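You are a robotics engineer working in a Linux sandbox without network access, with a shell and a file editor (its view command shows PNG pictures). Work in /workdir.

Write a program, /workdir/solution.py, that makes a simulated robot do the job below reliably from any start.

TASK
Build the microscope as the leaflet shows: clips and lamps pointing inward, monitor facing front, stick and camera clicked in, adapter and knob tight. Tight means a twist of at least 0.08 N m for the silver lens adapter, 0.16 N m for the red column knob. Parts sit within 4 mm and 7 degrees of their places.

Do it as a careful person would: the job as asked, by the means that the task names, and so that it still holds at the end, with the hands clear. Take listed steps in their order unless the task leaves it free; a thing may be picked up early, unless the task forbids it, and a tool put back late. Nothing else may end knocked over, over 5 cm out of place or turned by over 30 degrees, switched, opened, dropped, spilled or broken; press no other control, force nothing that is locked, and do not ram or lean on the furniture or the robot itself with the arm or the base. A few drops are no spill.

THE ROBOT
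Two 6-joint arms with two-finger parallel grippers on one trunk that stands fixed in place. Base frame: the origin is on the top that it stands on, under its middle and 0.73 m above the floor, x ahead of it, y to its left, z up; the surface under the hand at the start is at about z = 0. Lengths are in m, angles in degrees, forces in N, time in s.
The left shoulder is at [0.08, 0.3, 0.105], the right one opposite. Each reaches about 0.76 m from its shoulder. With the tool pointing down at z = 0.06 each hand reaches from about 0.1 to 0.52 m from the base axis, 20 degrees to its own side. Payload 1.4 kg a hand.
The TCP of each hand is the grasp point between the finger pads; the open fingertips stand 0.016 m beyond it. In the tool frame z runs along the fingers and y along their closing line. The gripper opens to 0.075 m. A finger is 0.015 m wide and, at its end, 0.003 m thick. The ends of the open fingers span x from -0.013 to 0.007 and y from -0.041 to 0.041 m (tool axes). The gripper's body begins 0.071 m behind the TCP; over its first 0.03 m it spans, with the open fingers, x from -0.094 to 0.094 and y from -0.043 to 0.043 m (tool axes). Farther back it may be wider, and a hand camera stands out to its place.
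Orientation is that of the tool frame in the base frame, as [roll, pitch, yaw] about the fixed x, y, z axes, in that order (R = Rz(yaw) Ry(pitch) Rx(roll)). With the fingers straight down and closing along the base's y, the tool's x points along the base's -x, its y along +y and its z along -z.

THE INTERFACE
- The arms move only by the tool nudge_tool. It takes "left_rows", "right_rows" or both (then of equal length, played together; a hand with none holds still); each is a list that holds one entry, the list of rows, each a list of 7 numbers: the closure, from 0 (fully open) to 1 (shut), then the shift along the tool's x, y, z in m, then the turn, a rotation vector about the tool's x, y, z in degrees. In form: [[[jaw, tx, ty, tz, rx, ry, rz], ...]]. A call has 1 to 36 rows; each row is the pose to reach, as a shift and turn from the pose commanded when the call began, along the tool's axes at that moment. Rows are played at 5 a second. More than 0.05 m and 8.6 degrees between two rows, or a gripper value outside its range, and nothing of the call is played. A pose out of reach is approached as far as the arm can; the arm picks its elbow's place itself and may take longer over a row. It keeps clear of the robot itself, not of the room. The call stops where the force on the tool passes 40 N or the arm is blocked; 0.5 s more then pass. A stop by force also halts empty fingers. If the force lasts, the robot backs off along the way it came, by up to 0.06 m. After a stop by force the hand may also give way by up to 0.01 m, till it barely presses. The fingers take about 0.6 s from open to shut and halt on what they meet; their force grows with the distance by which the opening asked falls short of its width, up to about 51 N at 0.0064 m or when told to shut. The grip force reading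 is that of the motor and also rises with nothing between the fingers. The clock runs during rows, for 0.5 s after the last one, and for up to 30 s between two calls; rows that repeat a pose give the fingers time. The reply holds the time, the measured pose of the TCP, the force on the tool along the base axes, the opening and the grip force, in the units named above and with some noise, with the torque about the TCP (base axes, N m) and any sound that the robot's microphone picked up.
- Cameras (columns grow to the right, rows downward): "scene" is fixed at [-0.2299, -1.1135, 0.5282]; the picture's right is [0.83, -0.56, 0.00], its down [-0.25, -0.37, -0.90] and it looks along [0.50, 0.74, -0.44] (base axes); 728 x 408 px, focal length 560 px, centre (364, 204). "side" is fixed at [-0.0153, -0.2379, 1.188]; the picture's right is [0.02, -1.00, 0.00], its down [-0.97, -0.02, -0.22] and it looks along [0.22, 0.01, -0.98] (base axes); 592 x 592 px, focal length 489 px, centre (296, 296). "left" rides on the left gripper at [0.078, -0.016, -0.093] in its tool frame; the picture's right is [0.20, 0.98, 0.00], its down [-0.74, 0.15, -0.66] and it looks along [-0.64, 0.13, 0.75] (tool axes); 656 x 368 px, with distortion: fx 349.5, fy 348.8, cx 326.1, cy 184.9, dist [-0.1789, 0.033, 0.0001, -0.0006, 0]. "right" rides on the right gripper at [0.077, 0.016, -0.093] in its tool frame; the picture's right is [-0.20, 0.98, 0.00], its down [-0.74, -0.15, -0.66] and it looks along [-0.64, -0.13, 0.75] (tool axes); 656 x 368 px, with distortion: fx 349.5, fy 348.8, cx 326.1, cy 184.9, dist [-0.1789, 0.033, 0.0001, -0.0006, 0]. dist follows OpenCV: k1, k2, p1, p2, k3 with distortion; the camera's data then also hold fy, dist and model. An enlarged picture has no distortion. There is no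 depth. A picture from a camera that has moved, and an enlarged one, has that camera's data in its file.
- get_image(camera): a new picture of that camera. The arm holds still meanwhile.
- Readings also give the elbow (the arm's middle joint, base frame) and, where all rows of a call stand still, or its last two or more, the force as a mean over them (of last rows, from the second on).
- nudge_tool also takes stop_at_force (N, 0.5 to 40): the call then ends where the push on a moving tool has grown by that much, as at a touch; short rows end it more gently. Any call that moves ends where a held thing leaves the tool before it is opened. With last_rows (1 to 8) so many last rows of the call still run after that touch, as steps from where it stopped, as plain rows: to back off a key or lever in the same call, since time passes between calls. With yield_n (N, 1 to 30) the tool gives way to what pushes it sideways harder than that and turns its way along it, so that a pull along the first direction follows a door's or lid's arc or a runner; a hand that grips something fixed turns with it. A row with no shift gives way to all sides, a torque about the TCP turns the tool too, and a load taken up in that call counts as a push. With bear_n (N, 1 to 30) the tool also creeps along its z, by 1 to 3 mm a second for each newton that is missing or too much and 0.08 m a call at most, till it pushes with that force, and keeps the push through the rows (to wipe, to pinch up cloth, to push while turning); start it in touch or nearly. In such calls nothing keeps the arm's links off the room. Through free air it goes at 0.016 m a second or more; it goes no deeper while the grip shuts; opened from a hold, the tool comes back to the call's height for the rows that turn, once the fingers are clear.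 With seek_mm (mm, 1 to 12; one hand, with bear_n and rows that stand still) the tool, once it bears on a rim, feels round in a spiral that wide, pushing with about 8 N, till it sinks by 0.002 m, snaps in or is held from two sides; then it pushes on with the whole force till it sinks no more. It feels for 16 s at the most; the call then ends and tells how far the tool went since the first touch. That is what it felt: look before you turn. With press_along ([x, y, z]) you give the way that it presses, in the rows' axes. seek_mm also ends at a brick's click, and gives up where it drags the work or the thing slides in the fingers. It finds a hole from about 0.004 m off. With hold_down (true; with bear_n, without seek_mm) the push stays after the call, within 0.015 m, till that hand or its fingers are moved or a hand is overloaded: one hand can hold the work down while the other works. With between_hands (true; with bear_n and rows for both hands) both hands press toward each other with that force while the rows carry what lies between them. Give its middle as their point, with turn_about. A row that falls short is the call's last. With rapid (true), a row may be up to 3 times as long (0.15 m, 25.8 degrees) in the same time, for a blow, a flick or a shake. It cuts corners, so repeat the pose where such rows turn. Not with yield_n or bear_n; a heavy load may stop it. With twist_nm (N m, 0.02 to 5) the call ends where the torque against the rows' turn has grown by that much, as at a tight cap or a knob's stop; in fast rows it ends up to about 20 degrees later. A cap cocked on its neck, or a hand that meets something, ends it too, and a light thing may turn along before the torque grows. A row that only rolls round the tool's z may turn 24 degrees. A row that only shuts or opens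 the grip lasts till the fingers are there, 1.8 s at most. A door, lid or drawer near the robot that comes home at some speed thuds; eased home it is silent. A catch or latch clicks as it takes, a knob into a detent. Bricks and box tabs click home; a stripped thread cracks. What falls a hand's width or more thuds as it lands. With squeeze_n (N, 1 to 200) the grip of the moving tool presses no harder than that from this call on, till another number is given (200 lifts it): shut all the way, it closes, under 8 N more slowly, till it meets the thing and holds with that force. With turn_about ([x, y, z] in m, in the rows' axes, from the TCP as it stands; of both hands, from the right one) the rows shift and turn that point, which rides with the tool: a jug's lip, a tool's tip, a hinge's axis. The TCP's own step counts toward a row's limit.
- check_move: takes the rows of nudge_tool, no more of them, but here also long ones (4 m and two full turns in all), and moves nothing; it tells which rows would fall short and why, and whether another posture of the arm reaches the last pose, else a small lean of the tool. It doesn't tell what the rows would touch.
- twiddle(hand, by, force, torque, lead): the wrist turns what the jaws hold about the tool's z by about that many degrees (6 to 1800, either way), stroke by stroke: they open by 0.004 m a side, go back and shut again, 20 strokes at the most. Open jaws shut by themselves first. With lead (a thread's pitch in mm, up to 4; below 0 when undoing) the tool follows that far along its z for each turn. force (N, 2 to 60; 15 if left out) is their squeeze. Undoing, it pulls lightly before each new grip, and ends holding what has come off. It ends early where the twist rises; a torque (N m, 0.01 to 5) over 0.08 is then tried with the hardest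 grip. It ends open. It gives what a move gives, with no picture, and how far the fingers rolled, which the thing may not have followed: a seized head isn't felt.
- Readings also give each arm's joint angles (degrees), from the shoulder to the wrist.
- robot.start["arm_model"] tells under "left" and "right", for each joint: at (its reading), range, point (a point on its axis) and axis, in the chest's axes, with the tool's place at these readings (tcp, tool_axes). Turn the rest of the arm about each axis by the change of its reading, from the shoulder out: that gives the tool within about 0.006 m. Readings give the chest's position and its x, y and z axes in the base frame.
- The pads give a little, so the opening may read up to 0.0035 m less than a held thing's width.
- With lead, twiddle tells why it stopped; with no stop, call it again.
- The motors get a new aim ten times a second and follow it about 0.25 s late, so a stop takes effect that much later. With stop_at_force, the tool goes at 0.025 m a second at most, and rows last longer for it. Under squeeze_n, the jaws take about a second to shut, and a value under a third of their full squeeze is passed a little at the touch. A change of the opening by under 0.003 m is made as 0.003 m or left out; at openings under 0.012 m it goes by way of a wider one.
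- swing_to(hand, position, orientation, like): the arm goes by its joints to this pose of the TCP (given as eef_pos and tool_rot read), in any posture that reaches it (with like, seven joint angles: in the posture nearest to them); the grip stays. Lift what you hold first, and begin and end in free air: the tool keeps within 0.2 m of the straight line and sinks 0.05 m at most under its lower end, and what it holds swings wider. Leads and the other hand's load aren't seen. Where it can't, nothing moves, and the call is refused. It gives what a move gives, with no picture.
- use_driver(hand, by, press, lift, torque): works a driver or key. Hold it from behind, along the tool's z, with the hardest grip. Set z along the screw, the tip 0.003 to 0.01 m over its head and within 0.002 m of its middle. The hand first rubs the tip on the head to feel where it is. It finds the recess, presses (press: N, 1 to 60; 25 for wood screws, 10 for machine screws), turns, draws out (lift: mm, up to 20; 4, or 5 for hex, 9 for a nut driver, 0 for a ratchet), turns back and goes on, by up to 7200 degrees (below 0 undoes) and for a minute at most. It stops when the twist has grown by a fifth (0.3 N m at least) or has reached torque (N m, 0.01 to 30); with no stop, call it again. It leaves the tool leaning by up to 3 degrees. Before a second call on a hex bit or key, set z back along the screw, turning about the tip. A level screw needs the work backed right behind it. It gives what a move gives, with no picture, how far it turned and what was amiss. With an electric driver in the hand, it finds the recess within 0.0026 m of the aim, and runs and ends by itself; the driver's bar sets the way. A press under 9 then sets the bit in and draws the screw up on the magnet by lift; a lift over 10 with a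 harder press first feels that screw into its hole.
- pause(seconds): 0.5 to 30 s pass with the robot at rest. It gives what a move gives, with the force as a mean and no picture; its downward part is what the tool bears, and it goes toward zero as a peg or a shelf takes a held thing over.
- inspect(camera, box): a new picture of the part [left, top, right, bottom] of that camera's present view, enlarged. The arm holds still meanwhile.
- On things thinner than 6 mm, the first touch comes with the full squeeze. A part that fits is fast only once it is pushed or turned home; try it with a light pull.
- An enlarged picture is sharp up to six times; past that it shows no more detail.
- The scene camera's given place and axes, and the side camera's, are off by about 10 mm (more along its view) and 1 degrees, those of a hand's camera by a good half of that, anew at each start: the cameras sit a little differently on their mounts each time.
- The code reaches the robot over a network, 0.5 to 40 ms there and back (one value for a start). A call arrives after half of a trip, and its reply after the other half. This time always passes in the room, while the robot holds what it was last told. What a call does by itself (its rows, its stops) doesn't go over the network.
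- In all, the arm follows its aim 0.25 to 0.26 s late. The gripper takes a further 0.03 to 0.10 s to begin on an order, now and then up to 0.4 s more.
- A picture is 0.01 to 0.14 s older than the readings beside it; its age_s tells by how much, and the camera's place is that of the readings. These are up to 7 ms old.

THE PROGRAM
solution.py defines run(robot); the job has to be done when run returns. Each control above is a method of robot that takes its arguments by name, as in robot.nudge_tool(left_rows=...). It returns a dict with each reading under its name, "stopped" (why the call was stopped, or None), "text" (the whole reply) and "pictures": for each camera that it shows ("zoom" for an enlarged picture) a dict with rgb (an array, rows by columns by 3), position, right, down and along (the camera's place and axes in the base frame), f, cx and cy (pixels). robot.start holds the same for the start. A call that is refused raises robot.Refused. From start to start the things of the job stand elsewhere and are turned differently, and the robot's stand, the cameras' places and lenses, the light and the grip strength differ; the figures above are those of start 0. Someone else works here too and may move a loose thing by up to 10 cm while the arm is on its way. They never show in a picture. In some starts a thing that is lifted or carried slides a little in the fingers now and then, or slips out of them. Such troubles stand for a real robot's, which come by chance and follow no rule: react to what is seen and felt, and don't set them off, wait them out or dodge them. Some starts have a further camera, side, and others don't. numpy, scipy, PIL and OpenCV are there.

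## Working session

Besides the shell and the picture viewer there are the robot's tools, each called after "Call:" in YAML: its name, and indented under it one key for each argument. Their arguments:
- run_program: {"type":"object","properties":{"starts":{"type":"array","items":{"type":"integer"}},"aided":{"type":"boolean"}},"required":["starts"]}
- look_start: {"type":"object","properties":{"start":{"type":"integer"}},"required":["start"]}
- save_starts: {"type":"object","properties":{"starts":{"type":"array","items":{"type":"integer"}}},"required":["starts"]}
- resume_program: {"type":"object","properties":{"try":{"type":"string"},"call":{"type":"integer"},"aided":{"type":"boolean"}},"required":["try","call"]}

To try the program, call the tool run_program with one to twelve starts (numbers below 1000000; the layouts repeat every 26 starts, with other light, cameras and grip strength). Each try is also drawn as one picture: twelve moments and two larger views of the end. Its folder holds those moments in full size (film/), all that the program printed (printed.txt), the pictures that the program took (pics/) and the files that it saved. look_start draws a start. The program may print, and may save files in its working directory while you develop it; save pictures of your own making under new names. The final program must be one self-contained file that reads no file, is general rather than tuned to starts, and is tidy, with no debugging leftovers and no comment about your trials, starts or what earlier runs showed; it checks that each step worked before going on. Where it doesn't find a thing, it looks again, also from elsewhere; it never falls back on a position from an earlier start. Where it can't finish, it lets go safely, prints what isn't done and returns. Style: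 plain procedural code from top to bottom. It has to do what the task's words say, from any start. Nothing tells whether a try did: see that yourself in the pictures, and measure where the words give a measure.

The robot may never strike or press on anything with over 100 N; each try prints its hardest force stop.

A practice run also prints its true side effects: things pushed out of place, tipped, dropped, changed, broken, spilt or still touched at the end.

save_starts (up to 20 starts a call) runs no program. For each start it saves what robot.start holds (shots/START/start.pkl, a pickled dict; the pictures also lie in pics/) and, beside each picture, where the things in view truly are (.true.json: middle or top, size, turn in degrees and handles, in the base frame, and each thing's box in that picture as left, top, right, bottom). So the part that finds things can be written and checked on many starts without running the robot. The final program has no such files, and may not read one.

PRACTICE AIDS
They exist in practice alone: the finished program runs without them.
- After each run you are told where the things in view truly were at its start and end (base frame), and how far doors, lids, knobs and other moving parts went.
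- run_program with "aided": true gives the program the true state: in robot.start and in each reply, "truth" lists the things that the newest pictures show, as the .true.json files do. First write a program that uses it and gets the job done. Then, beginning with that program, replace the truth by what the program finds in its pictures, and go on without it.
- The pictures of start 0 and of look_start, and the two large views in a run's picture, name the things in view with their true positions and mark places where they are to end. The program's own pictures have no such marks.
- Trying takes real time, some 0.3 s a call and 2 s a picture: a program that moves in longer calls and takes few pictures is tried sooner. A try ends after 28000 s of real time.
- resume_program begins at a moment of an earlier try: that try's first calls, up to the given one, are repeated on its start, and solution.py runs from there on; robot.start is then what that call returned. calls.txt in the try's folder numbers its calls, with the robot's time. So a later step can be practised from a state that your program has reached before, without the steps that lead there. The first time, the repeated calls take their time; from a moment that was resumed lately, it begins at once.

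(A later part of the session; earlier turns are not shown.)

```bash
cd /workdir; cat src/10_head.py src/20_shapes.py src/30_kit.py
```

```text
"""Builds the microscope kit as its leaflet shows.

Edge models of the parts are fitted to the hand cameras' pictures. Views of the base calibrate both
arms. Each part then gets a grasp that suits both its place on the table and its seat, is lined up
over the seat by sight, and is put home by feel.

Poses are 4 x 4 matrices in the robot's base frame (metres); the kit's own measures are in mm.
"""
import re
from functools import lru_cache
from itertools import islice, permutations, product
from types import SimpleNamespace

import cv2
import numpy as np
from scipy.optimize import least_squares
from scipy.spatial import ConvexHull
from scipy.spatial.distance import cdist
from scipy.spatial.transform import Rotation

MM = 0.001
DEG = np.pi / 180
UP = np.array([0.0, 0.0, 1.0])


class Record(SimpleNamespace):
    """A bundle of values that can serve as a key."""
    __hash__, __eq__ = object.__hash__, object.__eq__


class Trouble(Exception):
    """A step did not work."""


# ---------------------------------------------------------------------------------------------------
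# Poses
# ---------------------------------------------------------------------------------------------------

def pose(shift=(0, 0, 0), turn=(0, 0, 0)):
    """Pose(s) from a shift and a rotation vector."""
    shift, turn = np.broadcast_arrays(np.asarray(shift, float), np.asarray(turn, float))
    T = np.zeros(shift.shape[:-1] + (4, 4))
    T[..., :3, :3] = Rotation.from_rotvec(turn.reshape(-1, 3).copy()).as_matrix().reshape(T[..., :3, :3].shape)
    T[..., :3, 3] = shift
    T[..., 3, 3] = 1
    return T


def at(x=0, y=0, z=0, yaw=0):
    """Upright pose from mm and degrees."""
    return pose(MM * np.array([x, y, z]), yaw * DEG * UP)


def from_vector(x):
    return pose(x[..., :3], x[..., 3:])


def to_vector(T):
    turn = Rotation.from_matrix(T[..., :3, :3].reshape(-1, 3, 3)).as_rotvec()
    return np.concatenate([T[..., :3, 3], turn.reshape(T[..., :3, 3].shape)], -1)


def inv(T):
    return np.linalg.inv(T)


def apply(T, points):
    return np.asarray(points) @ np.swapaxes(T[..., :3, :3], -1, -2) + T[..., None, :3, 3]


def raised(T, height):
    return pose(np.multiply.outer(height, UP)) @ T


def level_frame(T):
    """The base's axes at a pose's origin, given in that pose's frame."""
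    return inv(T) @ pose(T[:3, 3])


def spread(shift, turn, frame=np.eye(4)):
    """Covariance of a pose from deviations (mm, degrees) along and about the axes of a frame given in it."""
    R, p = frame[:3, :3], frame[:3, 3]
    A = np.block([[R, np.cross(p, R.T).T], [np.zeros((3, 3)), R]])
    return A @ np.diag(np.r_[np.ones(3) * shift * MM, np.ones(3) * turn * DEG] ** 2) @ A.T


# ---------------------------------------------------------------------------------------------------
# Shapes: convex solids with the edges that show in a picture (t: top, b: bottom, s: sides)
# ---------------------------------------------------------------------------------------------------

def solid(corners, lines=(), rings=(), flanks=(), colour=None, bounds=None):
    return Record(corners=corners, lines=list(lines), rings=list(rings), flanks=list(flanks),
                  colour=colour, bounds=bounds, holes=[])


def block(x0, x1, y0, y1, z0, z1, colour=None, edges="tbs", frame=np.eye(4)):
    outline = ((x0, y0), (x1, y0), (x1, y1), (x0, y1))
    c = apply(frame, MM * np.array([(x, y, z) for z in (z0, z1) for x, y in outline]))
    pairs = {"b": [(i, (i + 1) % 4) for i in range(4)], "t": [(4 + i, 4 + (i + 1) % 4) for i in range(4)],
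             "s": [(i, i + 4) for i in range(4)]}
    middle = frame @ at((x0 + x1) / 2, (y0 + y1) / 2, (z0 + z1) / 2)
    half = MM * np.abs([x1 - x0, y1 - y0, z1 - z0]) / 2
    return solid(c, [(c[i], c[j]) for e in edges for i, j in pairs[e]], colour=colour, bounds=(inv(middle), half))


def drum(radius, z0, z1, colour=None, edges="tbs", frame=np.eye(4), top=None):
    ends = MM * np.array([(radius, z0), (top or radius, z1)])
    angles = np.arange(16) * np.pi / 8
    c = apply(frame, [(r * np.cos(a), r * np.sin(a), z) for r, z in ends for a in angles])
    rings = [(frame @ pose(z * UP), r) for e, (r, z) in zip("bt", ends) if e in edges]
    half = np.array([ends[:, 0].max(), MM * abs(z1 - z0) / 2])
    return solid(c, (), rings, [(frame, ends)] if "s" in edges else [], colour, (inv(frame @ at(z=(z0 + z1) / 2)), half))


def rounded(x, y, height, radius, colour):
    """A block with rounded edges, which show only in its outline."""
    body = block(-x, x, -y, y, 0, height, colour)
    core = block(radius - x, x - radius, radius - y, y - radius, radius, height - radius)
    ways = np.array([way for way in product((0, 1), repeat=3) if any(way)])
    ways = MM * radius * ways / np.linalg.norm(ways, axis=1, keepdims=True)
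    body.corners = np.vstack([c + ways * np.sign(c - core.corners.mean(0)) for c in core.corners])
    body.lines = []
    for a, b in core.lines:
        frame = pose(a, Rotation.align_vectors([b - a], [UP])[0].as_rotvec())
        body.flanks += drum(radius, 0, np.linalg.norm(b - a) / MM, edges="s", frame=frame).flanks
    return body


def cut(body, *holes):
    body.holes = list(holes)
    return body


def faces(corners):
    planes = ConvexHull(corners).equations
    return planes[np.unique(planes.round(5), axis=0, return_index=True)[1]]


def shape(*solids, lines=(), step=1.5 * MM):
    """Joins solids, and samples their edges and their coloured insides."""
    every = [b for s in solids for b in [s] + s.holes]
    points, ways = [np.zeros((0, 3))], [np.zeros((0, 3))]
    for a, b in [line for s in every for line in s.lines] + [MM * np.array(line) for line in lines]:
        n = int(np.clip(np.linalg.norm(b - a) / step, 3, 50))
        points.append(np.linspace(a, b, n + 2)[1:-1])
        ways.append(np.tile((b - a) / np.linalg.norm(b - a), (n, 1)))
    for frame, radius in [ring for s in every for ring in s.rings]:
        a = np.linspace(0, 2 * np.pi, max(20, int(2 * np.pi * radius / step)), endpoint=False)
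        points.append(apply(frame, radius * np.c_[np.cos(a), np.sin(a), 0 * a]))
        ways.append(np.c_[-np.sin(a), np.cos(a), 0 * a] @ frame[:3, :3].T)
    for s in every:
        s.planes = faces(s.corners)
    corners = np.vstack([s.corners for s in solids])
    coloured, inside, colours = [s for s in solids if s.colour], [np.zeros((0, 3))], []
    areas = np.array([ConvexHull(s.corners).area for s in coloured])
    for s, area in zip(coloured, areas):
        cloud = np.random.default_rng(0).uniform(s.corners.min(0), s.corners.max(0), (600, 3))
        within = [(cloud @ b.planes[:, :3].T + b.planes[:, 3]).max(1) < 0 for b in [s] + s.holes]
        inside.append(cloud[within[0] & ~np.any(within[1:], 0)][:int(60 * area / areas.sum())])
        colours += [s.colour] * len(inside[-1])
    return Record(solids=solids, points=np.vstack(points), ways=np.vstack(ways), corners=corners, step=step,
                  flanks=[f for s in solids for f in s.flanks], inside=np.vstack(inside), colours=np.array(colours),
                  visible=bool(colours))


def distances(points, solids):
    """Signed distance of points from solids whose holes count as filled."""
    nearest = np.full(len(points), np.inf)
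    for s in solids:
        frame, half = s.bounds
        p = np.abs(apply(frame, points))
        q = (p if len(half) == 3 else np.c_[np.hypot(p[:, 0], p[:, 1]), p[:, 2]]) - half
        nearest = np.minimum(nearest, np.linalg.norm(np.maximum(q, 0), axis=1) + np.minimum(q.max(1), 0))
    return nearest


# ---------------------------------------------------------------------------------------------------
# The kit. The base's frame lies under its middle, with x toward the column and y to the left.
# ---------------------------------------------------------------------------------------------------

DECK = 20.0                                                       # top of the base
COLUMN_X, COLUMN_TOP, STUD_TOP = 68.6, 188.0, 201.0
STAGE_X, PIN_Y, PIN_TOP, SOCKET_Y = -25.0, 45.0, 40.0, 80.0
SLOT_X, SLOT_Y = 52.0, 62.0
ACROSS = pose(turn=(-90 * DEG, 0, 0))                             # lays a drum along y
LAMP_HEAD = pose((22 * MM, 0, 68 * MM), (0, 2.24, 0))


def collar(half, height, colour):
    return cut(block(-half, half, -half, half, 0, height, colour), block(-11.4, 11.4, -11.4, 11.4, 0, height, edges="t"))


SHAPES = {
    "base": shape(
        cut(block(-94.8, 94.8, -100, 100, 4, DECK, "pale"),
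            *[block(-6.2, 6.2, -6.2, 6.2, 8, DECK, edges="t", frame=at(STAGE_X, y)) for y in (SOCKET_Y, -SOCKET_Y)],
            block(-6.4, 6.4, -2.5, 2.5, 10, DECK, edges="t", frame=at(SLOT_X, SLOT_Y))),
        block(-10.9, 10.9, -10.9, 10.9, DECK, COLUMN_TOP, edges="ts", frame=at(COLUMN_X)),
        drum(3.8, COLUMN_TOP, STUD_TOP, edges="ts", frame=at(COLUMN_X)),
        *[drum(2.4, DECK, PIN_TOP, edges="ts", frame=at(STAGE_X, y)) for y in (PIN_Y, -PIN_Y)]),
    "plate": shape(cut(block(-55, 55, -27.9, 27.9, 0, 10, "blue"),
                       *[drum(2.9, 0, 10, edges="t", frame=at(x)) for x in (PIN_Y, -PIN_Y)])),
    "clip": shape(cut(drum(7.5, 0, 14, "dark"), drum(2.85, 0, 14, edges="t")), block(6, 30, -4, 4, 0, 1.2, "any", "t"),
                  step=1 * MM),
    "holder": shape(block(-21, 21, -85.4, 85.4, 0, 18, "wood")),
    "stick": shape(rounded(9, 4.5, 36, 2, "red"), block(-5.7, 5.7, -2.2, 2.2, -10, 0, edges="bs"), step=1 * MM),
    "lamp": shape(rounded(11, 11, 24, 1.9, "dark"), block(-5.8, 5.8, -5.8, 5.8, -12, 0, edges="bs"),
                  drum(3.1, 24, 64, edges="s"), block(-3, 18, -3, 3, 66, 78, edges=""),
                  drum(8.5, -1.5, 7, "dark", "ts", LAMP_HEAD), drum(4, -7, -1.5, edges="", frame=LAMP_HEAD, top=8.5)),
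    "long sleeve": shape(collar(15, 78, "dark")),
    "short sleeve": shape(collar(15, 46, "dark")),
    "focus arm": shape(
        collar(18.8, 28, "pale"), block(-73, -18.8, -12.9, 12.9, 0.5, 27.5, "pale", ""),
        cut(drum(25, 0, 28, "pale", frame=at(-93)), drum(18.3, 0, 28, edges="t", frame=at(-93))),
        *[drum(11.8, 12.9 * side, 24 * side, "dark", "ts", at(-42.7, 0, 14) @ ACROSS) for side in (1, -1)],
        lines=[[(-71, y, z), (-18.8, y, z)] for y in (12.9, -12.9) for z in (0.5, 27.5)]),
    "lens": shape(drum(18, 0, 56.5, "dark", "bs"), drum(18, 9.5, 12.5, edges="tb"), drum(23, 56.5, 62.5),
                  drum(20, 62.5, 84, "dark", "bs"), drum(20, 84, 85.6, edges="t", top=19),
                  drum(12.1, 86, 91.7, "grey", top=12)),
    "adapter": shape(drum(17.8, 0, 15.25, "grey"), drum(11.5, 15.25, 22.5, "pale", "s"),
                     drum(11.5, 22.5, 24, edges="t", top=10)),
    "camera": shape(drum(21, 0, 36, "dark"), drum(21, 36, 39, edges="s"), drum(21, 39, 41, edges="t", top=19)),
    "bracket": shape(
        collar(18, 16, "grey"), block(18, 39.3, -10.4, 10.4, 0, 12.25, "grey", ""),
        cut(block(39.3, 147, -11.9, 11.9, 0, 21.7, "grey"), block(42.4, 144, -7.45, 7.45, 5, 21.7, edges="t")),
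        lines=[[(18, y, z), (39.3, y, z)] for y in (10.4, -10.4) for z in (0, 12.25)]),
    "knob": shape(drum(13, 0, 4.4, edges="b"), drum(15.7, 4.4, 14.3, "red"), drum(15.7, 14.3, 18, "red", "t", top=13.9),
                  step=1 * MM),
    "stand": shape(block(-21.8, 21.8, -56, 56, 0, 18, "wood")),
    "monitor": shape(rounded(7, 50, 80, 2, "any"), lines=[[(-7.2, -46, z), (-7.2, 46, z)] for z in (21.2, 77.2)]
                     + [[(-7.2, y, 21.2), (-7.2, y, 77.2)] for y in (46, -46)]),
    # The leaflet, the wall and the neighbouring kits, in the base's frame.
    "surroundings": shape(block(0, 150, -60, 420, 0, 310, edges="", frame=pose((0.175, 0, 0), (0, 33 * DEG, 0))),
                          block(400, 600, -900, 900, 0, 900, edges=""), block(-120, 400, 420, 1100, 0, 110, edges=""),
                          block(175, 400, 420, 1100, 0, 260, edges=""), block(-250, 400, -1100, -600, 0, 100, edges=""),
                          block(175, 400, -1100, -600, 0, 260, edges="")),
    # Room to keep out of while the loose parts, or even the base, have not been found.
    "loose parts": shape(block(-250, 400, -650, 550, 0, 100, edges="")),
    "anything": shape(block(120, 900, -900, 900, 0, 220, edges=""), block(540, 900, -900, 900, 0, 300, edges=""),
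                      block(640, 900, -900, 900, 0, 900, edges="")),
    "table": shape(block(-900, 900, -1200, 1200, -100, 0, edges="")),
    # The robot's own mast, and an arm's foot below its shoulder.
    "mast": shape(drum(55, 0, 70, edges=""), block(-200, 30, -35, 35, 0, 900, edges="")),
    "foot": shape(drum(52, -105, 35, edges=""), block(-38, 38, -102, 102, -105, -97, edges="")),
}


# What stands in the wooden holders, and where.
CONTENTS = {"holder": {"stick": at(0, -60, 18), "first lamp": at(0, 0, 18), "second lamp": at(0, 60, 18)},
            "stand": {"monitor": at(z=5)}}
# The parts that stand on a peg, and the steps by which they can be turned in the holder.
PEGS = {"stick": 180, "lamp": 90}
# The things that lie loose on the table, the plainest first.
LOOSE = ["holder", "stand", "plate", "knob", "focus arm", "bracket", "camera", "lens", "long sleeve", "short sleeve",
         "adapter", "first clip", "second clip"]


def part(turn, *pinches):
    """The turn after which a part looks the same (0 if round), and its pinches: cost, width, points, closing directions."""
    return Record(turn=turn, pinches=pinches)


PARTS = {
    "holder": part(180),
    "stand": part(180),
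    "plate": part(180, (0, 55.8, [(0, 0, 5)], [90])),
    "clip": part(360, (0, 15, [(0, 0, 13)], [90, 270]), (0.05, 15, [(0, 0, 13)], [30, 60, 120, 150, 210, 240, 300, 330])),
    "stick": part(180, (0, 8.8, [(0, 0, 20)], [90]), (0.1, 17.8, [(0, 0, 20)], [0])),
    "lamp": part(360, (0, 21.6, [(0, 0, 14)], [90, 270]), (0.05, 21.6, [(0, 0, 14)], [0, 180]),
                 (0.8, 6.2, [(0, 0, 45)], [90, 270])),
    "long sleeve": part(90, (0, 30, [(0, 0, 56)], [90]), (0.05, 30, [(0, 0, 68), (7, 0, 68), (0, 0, 73)], [90])),
    "short sleeve": part(90, (0, 30, [(0, 0, 24)], [90]), (0.05, 30, [(0, 0, 37), (7, 0, 37), (-7, 0, 37)], [90])),
    "focus arm": part(360, (0, 37.6, [(-4, 0, 15)], [90, 270]), (0.1, 37.6, [(-10, 0, 19)], [90, 270]),
                      (0.3, 48, [(-42.7, 0, 14)], [90, 270])),
    "lens": part(0, (0, 40, [(0, 0, 78)], [0])),
    "adapter": part(0, (0, 35.6, [(0, 0, 8)], [0])),
    "camera": part(0, (0, 42, [(0, 0, 18), (0, 0, 30)], [0])),
    "bracket": part(360, (0, 36, [(4, 0, 8)], [90, 270]), (0.05, 36, [(-8, 0, 8)], [90, 270]),
                    (0.25, 23.8, [(50, 0, 12)], [90, 270]), (0.4, 23.8, [(75, 0, 12), (100, 0, 12)], [90, 270])),
    "knob": part(0, (0, 31.4, [(0, 0, 12.5)], [0])),
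    "monitor": part(360, (0, 14, [(0, 0, 66)], [0, 180]),
                    (0.1, 14, [(0, y, z) for y in (42, -42) for z in (30, 50, 72)], [0, 180]),
                    (0.3, 14, [(0, 47, 55), (0, 47, 70)], [0])),
}


def step(kind, parent, seat, depth, free=3.5, push=6, sag=0, clicks=False, thread=None):
    """A part, the thing that takes it, its seat on that thing, how far it comes down into the seat, the least that it
    drops in freely (mm), the push that it needs and how it tips when let go. A thread is given by its turn in degrees
    and the twist to reach, with a margin."""
    return Record(kind=kind, parent=parent, seat=seat, depth=depth * MM, free=free * MM, push=push, clicks=clicks,
                  thread=thread, stroke=45 if thread else 0, sag=pose(turn=(0, sag * DEG, 0)))


LEAFLET = [
    step("plate", "base", at(STAGE_X, 0, DECK, 90), 20),
    step("clip", "base", at(STAGE_X, PIN_Y, 30, -90), 10),
    step("clip", "base", at(STAGE_X, -PIN_Y, 30, 90), 10),
    step("stick", "base", at(SLOT_X, SLOT_Y, DECK), 10, free=1.8, push=15, clicks=True),
    step("lamp", "base", at(STAGE_X, SOCKET_Y, DECK, -90), 12),
    step("lamp", "base", at(STAGE_X, -SOCKET_Y, DECK, 90), 12),
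    step("long sleeve", "base", at(COLUMN_X, 0, DECK), 168),
    step("focus arm", "base", at(COLUMN_X, 0, 98.4), 90, sag=-1.8),
    step("lens", "focus arm", at(-93, 0, -29), 56.5),
    step("adapter", "lens", at(0, 0, 86), 6, free=1.5, push=17, thread=(1050, 0.12)),
    step("camera", "adapter", at(0, 0, 15.25), 7.5, free=2.8, push=22, clicks=True),
    step("short sleeve", "base", at(COLUMN_X, 0, 126.6), 61.5),
    step("bracket", "base", at(COLUMN_X, 0, 172.8, -90), 15.2, sag=2.5),
    step("knob", "base", at(COLUMN_X, 0, 189), 12, push=4, thread=(2100, 0.27)),
    step("monitor", "bracket", at(93.2, 0, 5, 90), 17),
]
# The steps after which the clips are checked, with the degrees by which they may be off.
CLIP_CHECKS = {LEAFLET[2]: 2.5, LEAFLET[9]: 4, LEAFLET[10]: 4, LEAFLET[14]: 5}


def kind_of(name):
    return re.sub("^(first|second|left|right) ", "", name)


def shape_of(name):
    return SHAPES[kind_of(name)]
```

```bash
cd /workdir; cat src/40_arm.py src/50_move.py
```

```text
# ---------------------------------------------------------------------------------------------------
# The arms: kinematics, the gap between read and true joints, and the room that they take up
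# ---------------------------------------------------------------------------------------------------

SHOULDERS = {"left": np.array([0.06, 0.3, 0.105]), "right": np.array([0.06, -0.3, 0.105])}
AXES = np.array([(0, 0, 1), (0, 1, 0), (0, 1, 0), (0, 1, 0), (-1, 0, 0), (0, 0, -1)], float)
LINKS = np.array([(0, 0, 0), (0.02, 0, 0), (0, 0, 0.264), (0.245, 0, 0.06), (0, 0, -0.074), (0, 0, 0)])
FINGERS_DOWN = pose(turn=(0, np.pi, 0))
FLANGE = pose((-0.044, 0, -0.1662)) @ FINGERS_DOWN
LOWEST = DEG * np.array([-146, -86, -63, -176, -87, -117])
HIGHEST = DEG * np.array([146, 116, 83, -3, 87, 117])
MASSES = np.array([0, 1.4, 1.0, 0.45, 0.4, 0.75])
MASS_CENTRES = np.array([(0, 0, 0), (0, 0, 0.13), (0.12, 0, 0.05), (0, 0, -0.05), (0, 0, -0.01), (0, 0, -0.08)])
GIVE = DEG * np.array([0, 0.12, 0.05, 0.4, 0.5, 0.3])             # usual bend of each joint per N m
DEAD_BAND = DEG * np.array([0.17, 0.4, 0.38, 0.4, 0.3, 0.35])     # how far a joint trails its aim
STIFFNESS = np.array([80, 80, 80, 10, 10, 10.0])                   # N m per radian
HOME = DEG * np.array([0, 25, -15, -10, 0, 0])                    # where the readings of the TCP are best
PARKED = {"left": DEG * np.array([70, -22, 8, -48, 0, 0]), "right": DEG * np.array([-70, -22, 8, -48, 0, 0])}
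FULL_OPENING = 75.0


def frames(arm, joints):
    """The frames of the six links and of the tool."""
    T, out = arm.foot, []
    for i in range(6):
        T = T @ pose(LINKS[i], np.multiply.outer(joints[..., i], AXES[i]))
        out.append(T)
    return np.stack(out + [T @ FLANGE], -3)


def tool_pose(arm, joints):
    return frames(arm, joints)[..., 6, :, :]


def joints_for(arm, T):
    """The joints that give tool pose(s) T; NaN where they are out of reach."""
    x, y, z, tcp = np.moveaxis((inv(arm.foot) @ T)[..., :3, :], -1, 0)
    wrist = tcp - 0.1662 * z - 0.044 * x
    waist = np.arctan2(wrist[..., 1], wrist[..., 0])
    c, s = np.cos(waist), np.sin(waist)
    swing = -np.arcsin(np.clip(z[..., 1] * c - z[..., 0] * s, -1, 1))
    pitch = np.arctan2(-z[..., 0] * c - z[..., 1] * s, -z[..., 2])
    ahead = np.stack([np.cos(pitch) * c, np.cos(pitch) * s, -np.sin(pitch)], -1)
    roll = np.arctan2((y * ahead).sum(-1), -(x * ahead).sum(-1))
    out = np.hypot(wrist[..., 0], wrist[..., 1]) - 0.02 + 0.074 * np.sin(pitch)
    up = wrist[..., 2] + 0.074 * np.cos(pitch)
    upper, fore, span = 0.264, np.hypot(0.245, 0.06), np.hypot(out, up)
    with np.errstate(invalid="ignore"):
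        shoulder = np.arctan2(out, up) - np.arccos((upper ** 2 + span ** 2 - fore ** 2) / (2 * upper * span))
        elbow = np.arccos((span ** 2 - upper ** 2 - fore ** 2) / (2 * upper * fore)) - np.arctan2(0.245, 0.06)
    return np.stack([waist, shoulder, elbow, pitch - shoulder - elbow, swing, roll], -1)


def gravity_torques(arm, joints):
    F = frames(arm, joints)[..., :6, :, :]
    centres = (F[..., :3, :3] @ MASS_CENTRES[..., None])[..., 0] + F[..., :3, 3]
    moments = np.flip(np.cumsum(np.flip(centres * MASSES[:, None], -2), -2), -2)
    levers = moments - np.cumsum(MASSES[::-1])[::-1, None] * F[..., :3, 3]
    return (np.cross(levers, -9.81 * UP) * (F[..., :3, :3] @ AXES[..., None])[..., 0]).sum(-1)


def jacobian(arm, joints, point):
    """For each joint, how fast a point on the tool moves and turns with it."""
    F = frames(arm, joints)[..., :6, :, :]
    axes = (F[..., :3, :3] @ AXES[..., None])[..., 0]
    return np.concatenate([np.cross(axes, point - F[..., :3, 3]), axes], -1)


def lean_for(arm, joints, point, force):
    """How far the aim has to lie beyond the joints to push with a force at a point."""
    return (jacobian(arm, joints, point)[..., :3] @ np.asarray(force)[..., None])[..., 0] / STIFFNESS


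def present_lean(arm, reply):
    """How far the aim lies beyond the joints, going by the force and torque that the motors tell."""
    wrench = np.r_[reply[arm.hand + "_contact_force"], reply[arm.hand + "_wrist_torque"]]
    return -jacobian(arm, arm.joints, tool_pose(arm, arm.joints)[:3, 3]) @ wrench / STIFFNESS


def true_joints(arm, read):
    return read + arm.offsets + arm.give * gravity_torques(arm, read)


def read_joints(arm, true):
    return true - arm.offsets - arm.give * gravity_torques(arm, true - arm.offsets)


def joint_room(arm, joints):
    """Angle left to the nearest joint limit; negative out of reach."""
    read = joints - arm.offsets
    return np.nan_to_num(np.minimum(read - LOWEST, HIGHEST - read), nan=-1).min(-1)


def swing_is_safe(joints):
    """Whether the wrist is well ahead of the waist's axis, where a tool pose names one posture only."""
    upper, fore, hand = np.moveaxis(np.cumsum(joints[..., 1:4], -1), -1, 0)
    return 0.02 + 0.264 * np.sin(upper) + 0.245 * np.cos(fore) + 0.06 * np.sin(fore) - 0.074 * np.sin(hand) > 0.07


@lru_cache(8)
def finger_shape(opening):
    """Both fingers and the rail as the hand's camera sees them, in the tool frame."""
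    sections = [(15.6, 5.65, -7.3, 0, 2.87), (-11.5, 5.9, -29.6, 0.77, 7.55), (-47.5, 6, -62.2, 3.05, 22.4),
                (-70, 6, -96, 3.05, 24)]
    solids = [block(-94, 7, -43, 43, -90, -68, edges="")]
    for side in (1, -1):
        rims = [MM * np.array([(x, side * (opening / 2 + y), z) for x, y in
                               ((front, inner), (front, outer), (back, outer), (back, inner))])
                for z, front, back, inner, outer in sections]
        for a, b, edges in zip(rims, rims[1:], ([(1, 5), (3, 7), (0, 1), (0, 3)], [(1, 5), (3, 7)], [])):
            c = np.vstack([a, b])
            solids.append(solid(c, [(c[i], c[j]) for i, j in edges]))
    return shape(*solids, step=1 * MM)


@lru_cache(64)
def arm_balls(hand, opening):
    """Balls (link, x, y, z, radius) that wrap an arm, all but the last 5 mm of its fingers."""
    balls = [(1, 0, 0, z, 44) for z in (130, 175, 220, 264)] + [(2, x, 0, 60, 40) for x in range(35, 246, 35)]
    balls += [(3, 0, 0, 0, 46), (3, 62, 0, -20, 38), (3, 66, 0, -74, 50), (4, 0, 0, 8, 40)]
    balls += [(6, -44, 0, z, 36) for z in (-100, -120, -140, -160)] + [(6, -82, 0, -100, 24)]
    balls += [(6, x, y, -80, 16) for x in (-86, -65, -44, -23, -3) for y in (-32, -11, 11, 32)]
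    side = 1 if hand == "right" else -1
    balls += [(6, -15 + 96 * t, side * 17 * t, -120 + 20 * t, 12) for t in np.linspace(0.15, 0.85, 6)]
    balls += [(6, 81, side * 17, -101, 20)]
    for z, back, inner, outer in ((9.5, -12, 0, 4), (2, -19, 0.3, 5.2), (-6, -25, 0.6, 6.6), (-15, -33, 1, 9),
                                  (-25, -42, 1.6, 13), (-36, -53, 2.3, 18), (-48, -72, 3, 22.5), (-61, -96, 3, 24)):
        r = (outer - inner) / 2
        for x in np.linspace(6 - r, back + r, 2 + int((6 - back) / (8 + r))):
            balls += [(6, x, way * (opening / 2 + inner + r), z, r) for way in (1, -1)]
    return np.array(balls) * [1, MM, MM, MM, MM]


def placed_balls(arm, joints, opening, load=None):
    """Centres and radii of the balls round an arm, and round its load, at each row of joints."""
    balls = arm_balls(arm.hand, opening)
    if load:
        S = shape_of(load.name)
        skin = apply(load.pose, np.vstack([S.corners[::2], S.points[::8], S.inside[::3]]))
        balls = np.vstack([balls, np.c_[np.full(len(skin), 6), skin, np.zeros(len(skin))]])
    F = frames(arm, joints)
    centres = [apply(F[..., link, :, :], balls[balls[:, 0] == link, 1:4]) for link in range(7)]
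    return np.concatenate(centres, -2), balls[:, 4]


def other_arm(arm):
    return arm.job.arms["left" if arm.hand == "right" else "right"]


def own_clearance(arm, joints, opening):
    """How far the hand is from the distance that the robot keeps to its feet and to its upper arm."""
    guards = MM * np.array([(86, 20 if arm.hand == "right" else -20, -105, 82)] + [
        (x, side * (opening / 2 + y), z, keep) for side in (1, -1)
        for x, y, z, keep in ((3, 2, 7, 71), (-29, 11, -23, 93), (-6, 27, -49, 90))])
    F = frames(arm.stated, read_joints(arm, joints))
    centres = apply(F[..., 6, :, :], guards[:, :3])
    feet = [(centres - shoulder, -0.085, 0, 0) for shoulder in SHOULDERS.values()]
    return np.min([np.linalg.norm(p - np.clip(p[..., 2:], low, high) * UP, axis=-1) - guards[:, 3] + slimmer
                   for p, low, high, slimmer in feet + [(apply(inv(F[..., 1, :, :]), centres), 0, 0.264, 0.022)]], (0, -1))


def clearance(arm, joints, opening, places, load=None, enough=0.02, beside=None):
    """Free distance round the arm at each row of joints, up to enough. The other arm is at beside, or else parked."""
    if joints.size > 2400:
        return np.concatenate([clearance(arm, half, opening, places, load, enough, beside) for half in np.array_split(joints, 2)])
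    centres, radii = placed_balls(arm, joints.reshape(-1, 6), opening, load)
    free = np.full(len(centres), enough)
    low, high = (centres - radii[:, None]).min(1) - enough, (centres + radii[:, None]).max(1) + enough

    def keep_off(box, distance):
        rows = np.flatnonzero(((high > box[0]) & (low < box[1])).all(1))
        inside = (np.abs(centres[rows] - box.mean(0)) < np.ptp(box, axis=0) / 2 + radii[:, None] + enough).all(2)
        row, ball = np.nonzero(inside)
        if len(row):
            np.minimum.at(free, rows[row], distance(centres[rows[row], ball]) - radii[ball])

    for name, T in places.items():
        S = shape_of(name)
        for solids in [S.solids] if S.visible else [[s] for s in S.solids]:
            corners = apply(T, np.vstack([s.corners for s in solids]))
            keep_off(np.array([corners.min(0), corners.max(0)]), lambda p: distances(apply(inv(T), p), solids))
    other = other_arm(arm)
    theirs, sizes = placed_balls(other, PARKED[other.hand] if beside is None else beside, other.opening)
    keep_off(np.array([theirs.min(0) - 0.05, theirs.max(0) + 0.05]), lambda p: (cdist(p, theirs) - sizes).min(1))
    return np.minimum(free.reshape(joints.shape[:-1]), own_clearance(arm, joints, opening))


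# ---------------------------------------------------------------------------------------------------
# Moving
# ---------------------------------------------------------------------------------------------------

CRUISING_HEIGHT = 0.11                                            # over the tallest loose part


def read_pose(reply, hand):
    turn = Rotation.from_euler("xyz", reply[hand + "_tool_rot"], degrees=True)
    return pose(reply[hand + "_eef_pos"], turn.as_rotvec())


def take_readings(job, reply):
    for arm in job.arms.values():
        arm.read = joints_for(arm.stated, read_pose(reply, arm.hand))
        arm.joints = true_joints(arm, arm.read)
        arm.opening = reply[arm.hand + "_opening"] / MM


def tool(arm):
    return tool_pose(arm, arm.joints)


def send(arm, rows, **options):
    reply = arm.job.robot.nudge_tool(**{arm.hand + "_rows": [np.array(rows).tolist()]}, **options)
    take_readings(arm.job, reply)
    heard = str(reply.get("heard"))
    arm.job.snaps += len(re.findall("snap|click", heard)) - heard.count("pop")
    return reply


def play(arm, path, lean=0, **options):
    """Plays rows of true joints. Each joint's aim is led by its dead band in the way that it moves, and by lean."""
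    lead, last, aims = np.clip(arm.aim - arm.read, -DEAD_BAND, DEAD_BAND), arm.read, [arm.aim]
    for joints, extra in zip(read_joints(arm, np.array(path)), np.broadcast_to(lean, np.shape(path))):
        lead, last = np.clip(lead + 4 * (joints - last), -DEAD_BAND, DEAD_BAND), joints
        aims += list(joint_line(arm, aims[-1], np.clip(joints + lead + extra, LOWEST, HIGHEST), 0.04))
    for first in range(1, len(aims), 36):
        steps = to_vector(inv(tool_pose(arm.stated, arm.aim)) @ tool_pose(arm.stated, np.array(aims[first:first + 36])))
        reply = send(arm, [[1 - arm.jaw / FULL_OPENING, *step[:3], *step[3:] / DEG] for step in steps], **options)
        if reply["stopped"] or "out of reach" in reply["text"]:
            arm.aim = arm.read if reply["stopped"] else arm.read + present_lean(arm, reply)
            break
        arm.aim = aims[first + len(steps) - 1]
    return reply


def play_freely(arm, path):
    """Plays rows that should touch nothing. There the aim can be no farther off than the joints' friction explains."""
    if play(arm, path)["stopped"]:
        raise Trouble("the arm was stopped on its way")
    arm.aim = arm.read + np.clip(arm.aim - arm.read, -1.5 * DEAD_BAND, 1.5 * DEAD_BAND)


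def set_jaw(arm, opening, **options):
    """Moves the fingers alone."""
    if opening == arm.jaw and not options:
        return
    arm.jaw = float(np.clip(opening, 0, FULL_OPENING))
    row = [1 - arm.jaw / FULL_OPENING, 0, 0, 0, 0, 0, 0]
    send(arm, [row] * 3, **options)


def joint_line(arm, start, goal, step=0.03):
    """Rows from start to goal, straight in the joints."""
    T = tool_pose(arm, np.linspace(start, goal, 9))
    moves = to_vector(inv(T[:-1]) @ T[1:])
    longest = max(np.linalg.norm(moves[:, :3], axis=1).max() / step, np.linalg.norm(moves[:, 3:], axis=1).max() / (3.5 * step))
    return np.linspace(start, goal, 2 + int(8 * longest))[1:]


def nearest_joints(arm, T, start):
    """The joints within the limits that come nearest to a tool pose; the tool leans sooner than it leaves its place."""
    low, high = LOWEST + arm.offsets + DEG, HIGHEST + arm.offsets - DEG
    return least_squares(lambda joints: to_vector(inv(T) @ tool_pose(arm, joints)) * (1, 1, 1, 0.02, 0.02, 0.02) / MM,
                         np.clip(start, low, high), bounds=(low, high), max_nfev=15).x


def straight_line(arm, goal, step=0.01):
    """Rows that take the tool straight to a pose, or as near as the joints allow."""
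    start = tool(arm)
    move = to_vector(inv(start) @ goal)
    count = 1 + int(max(np.linalg.norm(move[:3]) / step, np.linalg.norm(move[3:]) / (5 * step)))
    path = [arm.joints]
    for T in start @ from_vector(np.linspace(0 * move, move, count + 1)[1:]):
        joints = joints_for(arm, T)
        path.append(joints if joint_room(arm, joints) > 0 else nearest_joints(arm, T, path[-1]))
    return np.array(path[1:])


def glide(arm, goal, step=0.01, within=None):
    """Goes straight to a pose and, given a tolerance in mm, corrects until the tool is that near."""
    for _ in range(7):
        play_freely(arm, straight_line(arm, goal, step))
        miss = to_vector(inv(tool(arm)) @ goal)
        if not within or np.linalg.norm(miss * [1, 1, 1, 0.06, 0.06, 0.06]) < within * MM:
            return
    if np.linalg.norm(miss[:3]) > 6 * MM:
        raise Trouble("the hand does not get to its place")


def obstacles(arm):
    return {name: T for name, T in arm.job.places.items() if not (arm.load and name == arm.load.name)}


def room_at(arm, joints):
    return clearance(arm, joints, arm.opening, obstacles(arm), arm.load, beside=other_arm(arm).joints)


def route(arm, goal, widening=0.03):
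    """Corners of a free way to the goal's joints, well over the table, found by growing a tree from either end."""
    if not np.isfinite(goal).all():
        raise Trouble("a pose is out of reach")
    rng, ends = arm.job.rng, np.array([arm.joints, goal])
    at_ends = room_at(arm, ends)

    def free(a, b):
        path = joint_line(arm, a, b, 0.012)
        from_ends = np.linalg.norm(path[:, None] - ends, axis=-1)
        wanted = np.minimum(0.015, (at_ends - 1.5 * MM + widening * from_ends).min(1))
        return (room_at(arm, path) > wanted).all()

    def above(end):
        centres, radii = placed_balls(arm, end, arm.opening, arm.load)
        missing = CRUISING_HEIGHT - (centres[:, 2] - radii).min()
        higher = nearest_joints(arm, raised(tool_pose(arm, end), missing), end) if missing > 0.01 else end
        return [end, higher] if missing > 0.01 and swing_is_safe(higher) and free(end, higher) else [end]

    leaving, arriving = above(ends[0]), above(ends[1])[::-1]
    if free(leaving[-1], arriving[0]):
        return leaving[1:] + arriving
    trees = [[leaving[-1:]], [arriving[:1]]]
    for trial in range(600):
        mine, theirs = trees[trial % 2], trees[1 - trial % 2]
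        branch = mine[rng.integers(len(mine))]
        pull = rng.uniform() * (theirs[0][0] - branch[-1]) * rng.integers(2)
        corner = branch[-1] + pull + 0.6 * rng.uniform(0.25, 1) ** 2 * (rng.normal(size=6) * 0.6 - [0, 0.5, 0.5, 0, 0, 0])
        corner = np.clip(corner, LOWEST + arm.offsets + 3 * DEG, HIGHEST + arm.offsets - 3 * DEG)
        if swing_is_safe(corner) and free(branch[-1], corner):
            mine.append(branch + [corner])
            for other in sorted(theirs, key=lambda b: np.linalg.norm(b[-1] - corner))[:2]:
                if free(corner, other[-1]):
                    way = (mine[-1] + other[::-1])[::1 if trial % 2 == 0 else -1]
                    for i in range(len(way) - 2, 0, -1):
                        if free(way[i - 1], way[i + 1]):
                            del way[i]
                    return leaving[1:] + way[1:-1] + arriving
    if widening < 0.005:
        raise Trouble("no free way was found")
    return route(arm, goal, widening / 3)


def travel(arm, goal):
    corners = [arm.joints] + route(arm, goal)
    play_freely(arm, np.vstack([joint_line(arm, a, b) for a, b in zip(corners, corners[1:])] + [goal]))


def rise(arm, height=0.3):
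    play_freely(arm, straight_line(arm, raised(tool(arm), max(0, height - tool(arm)[2, 3])), 0.015))
```

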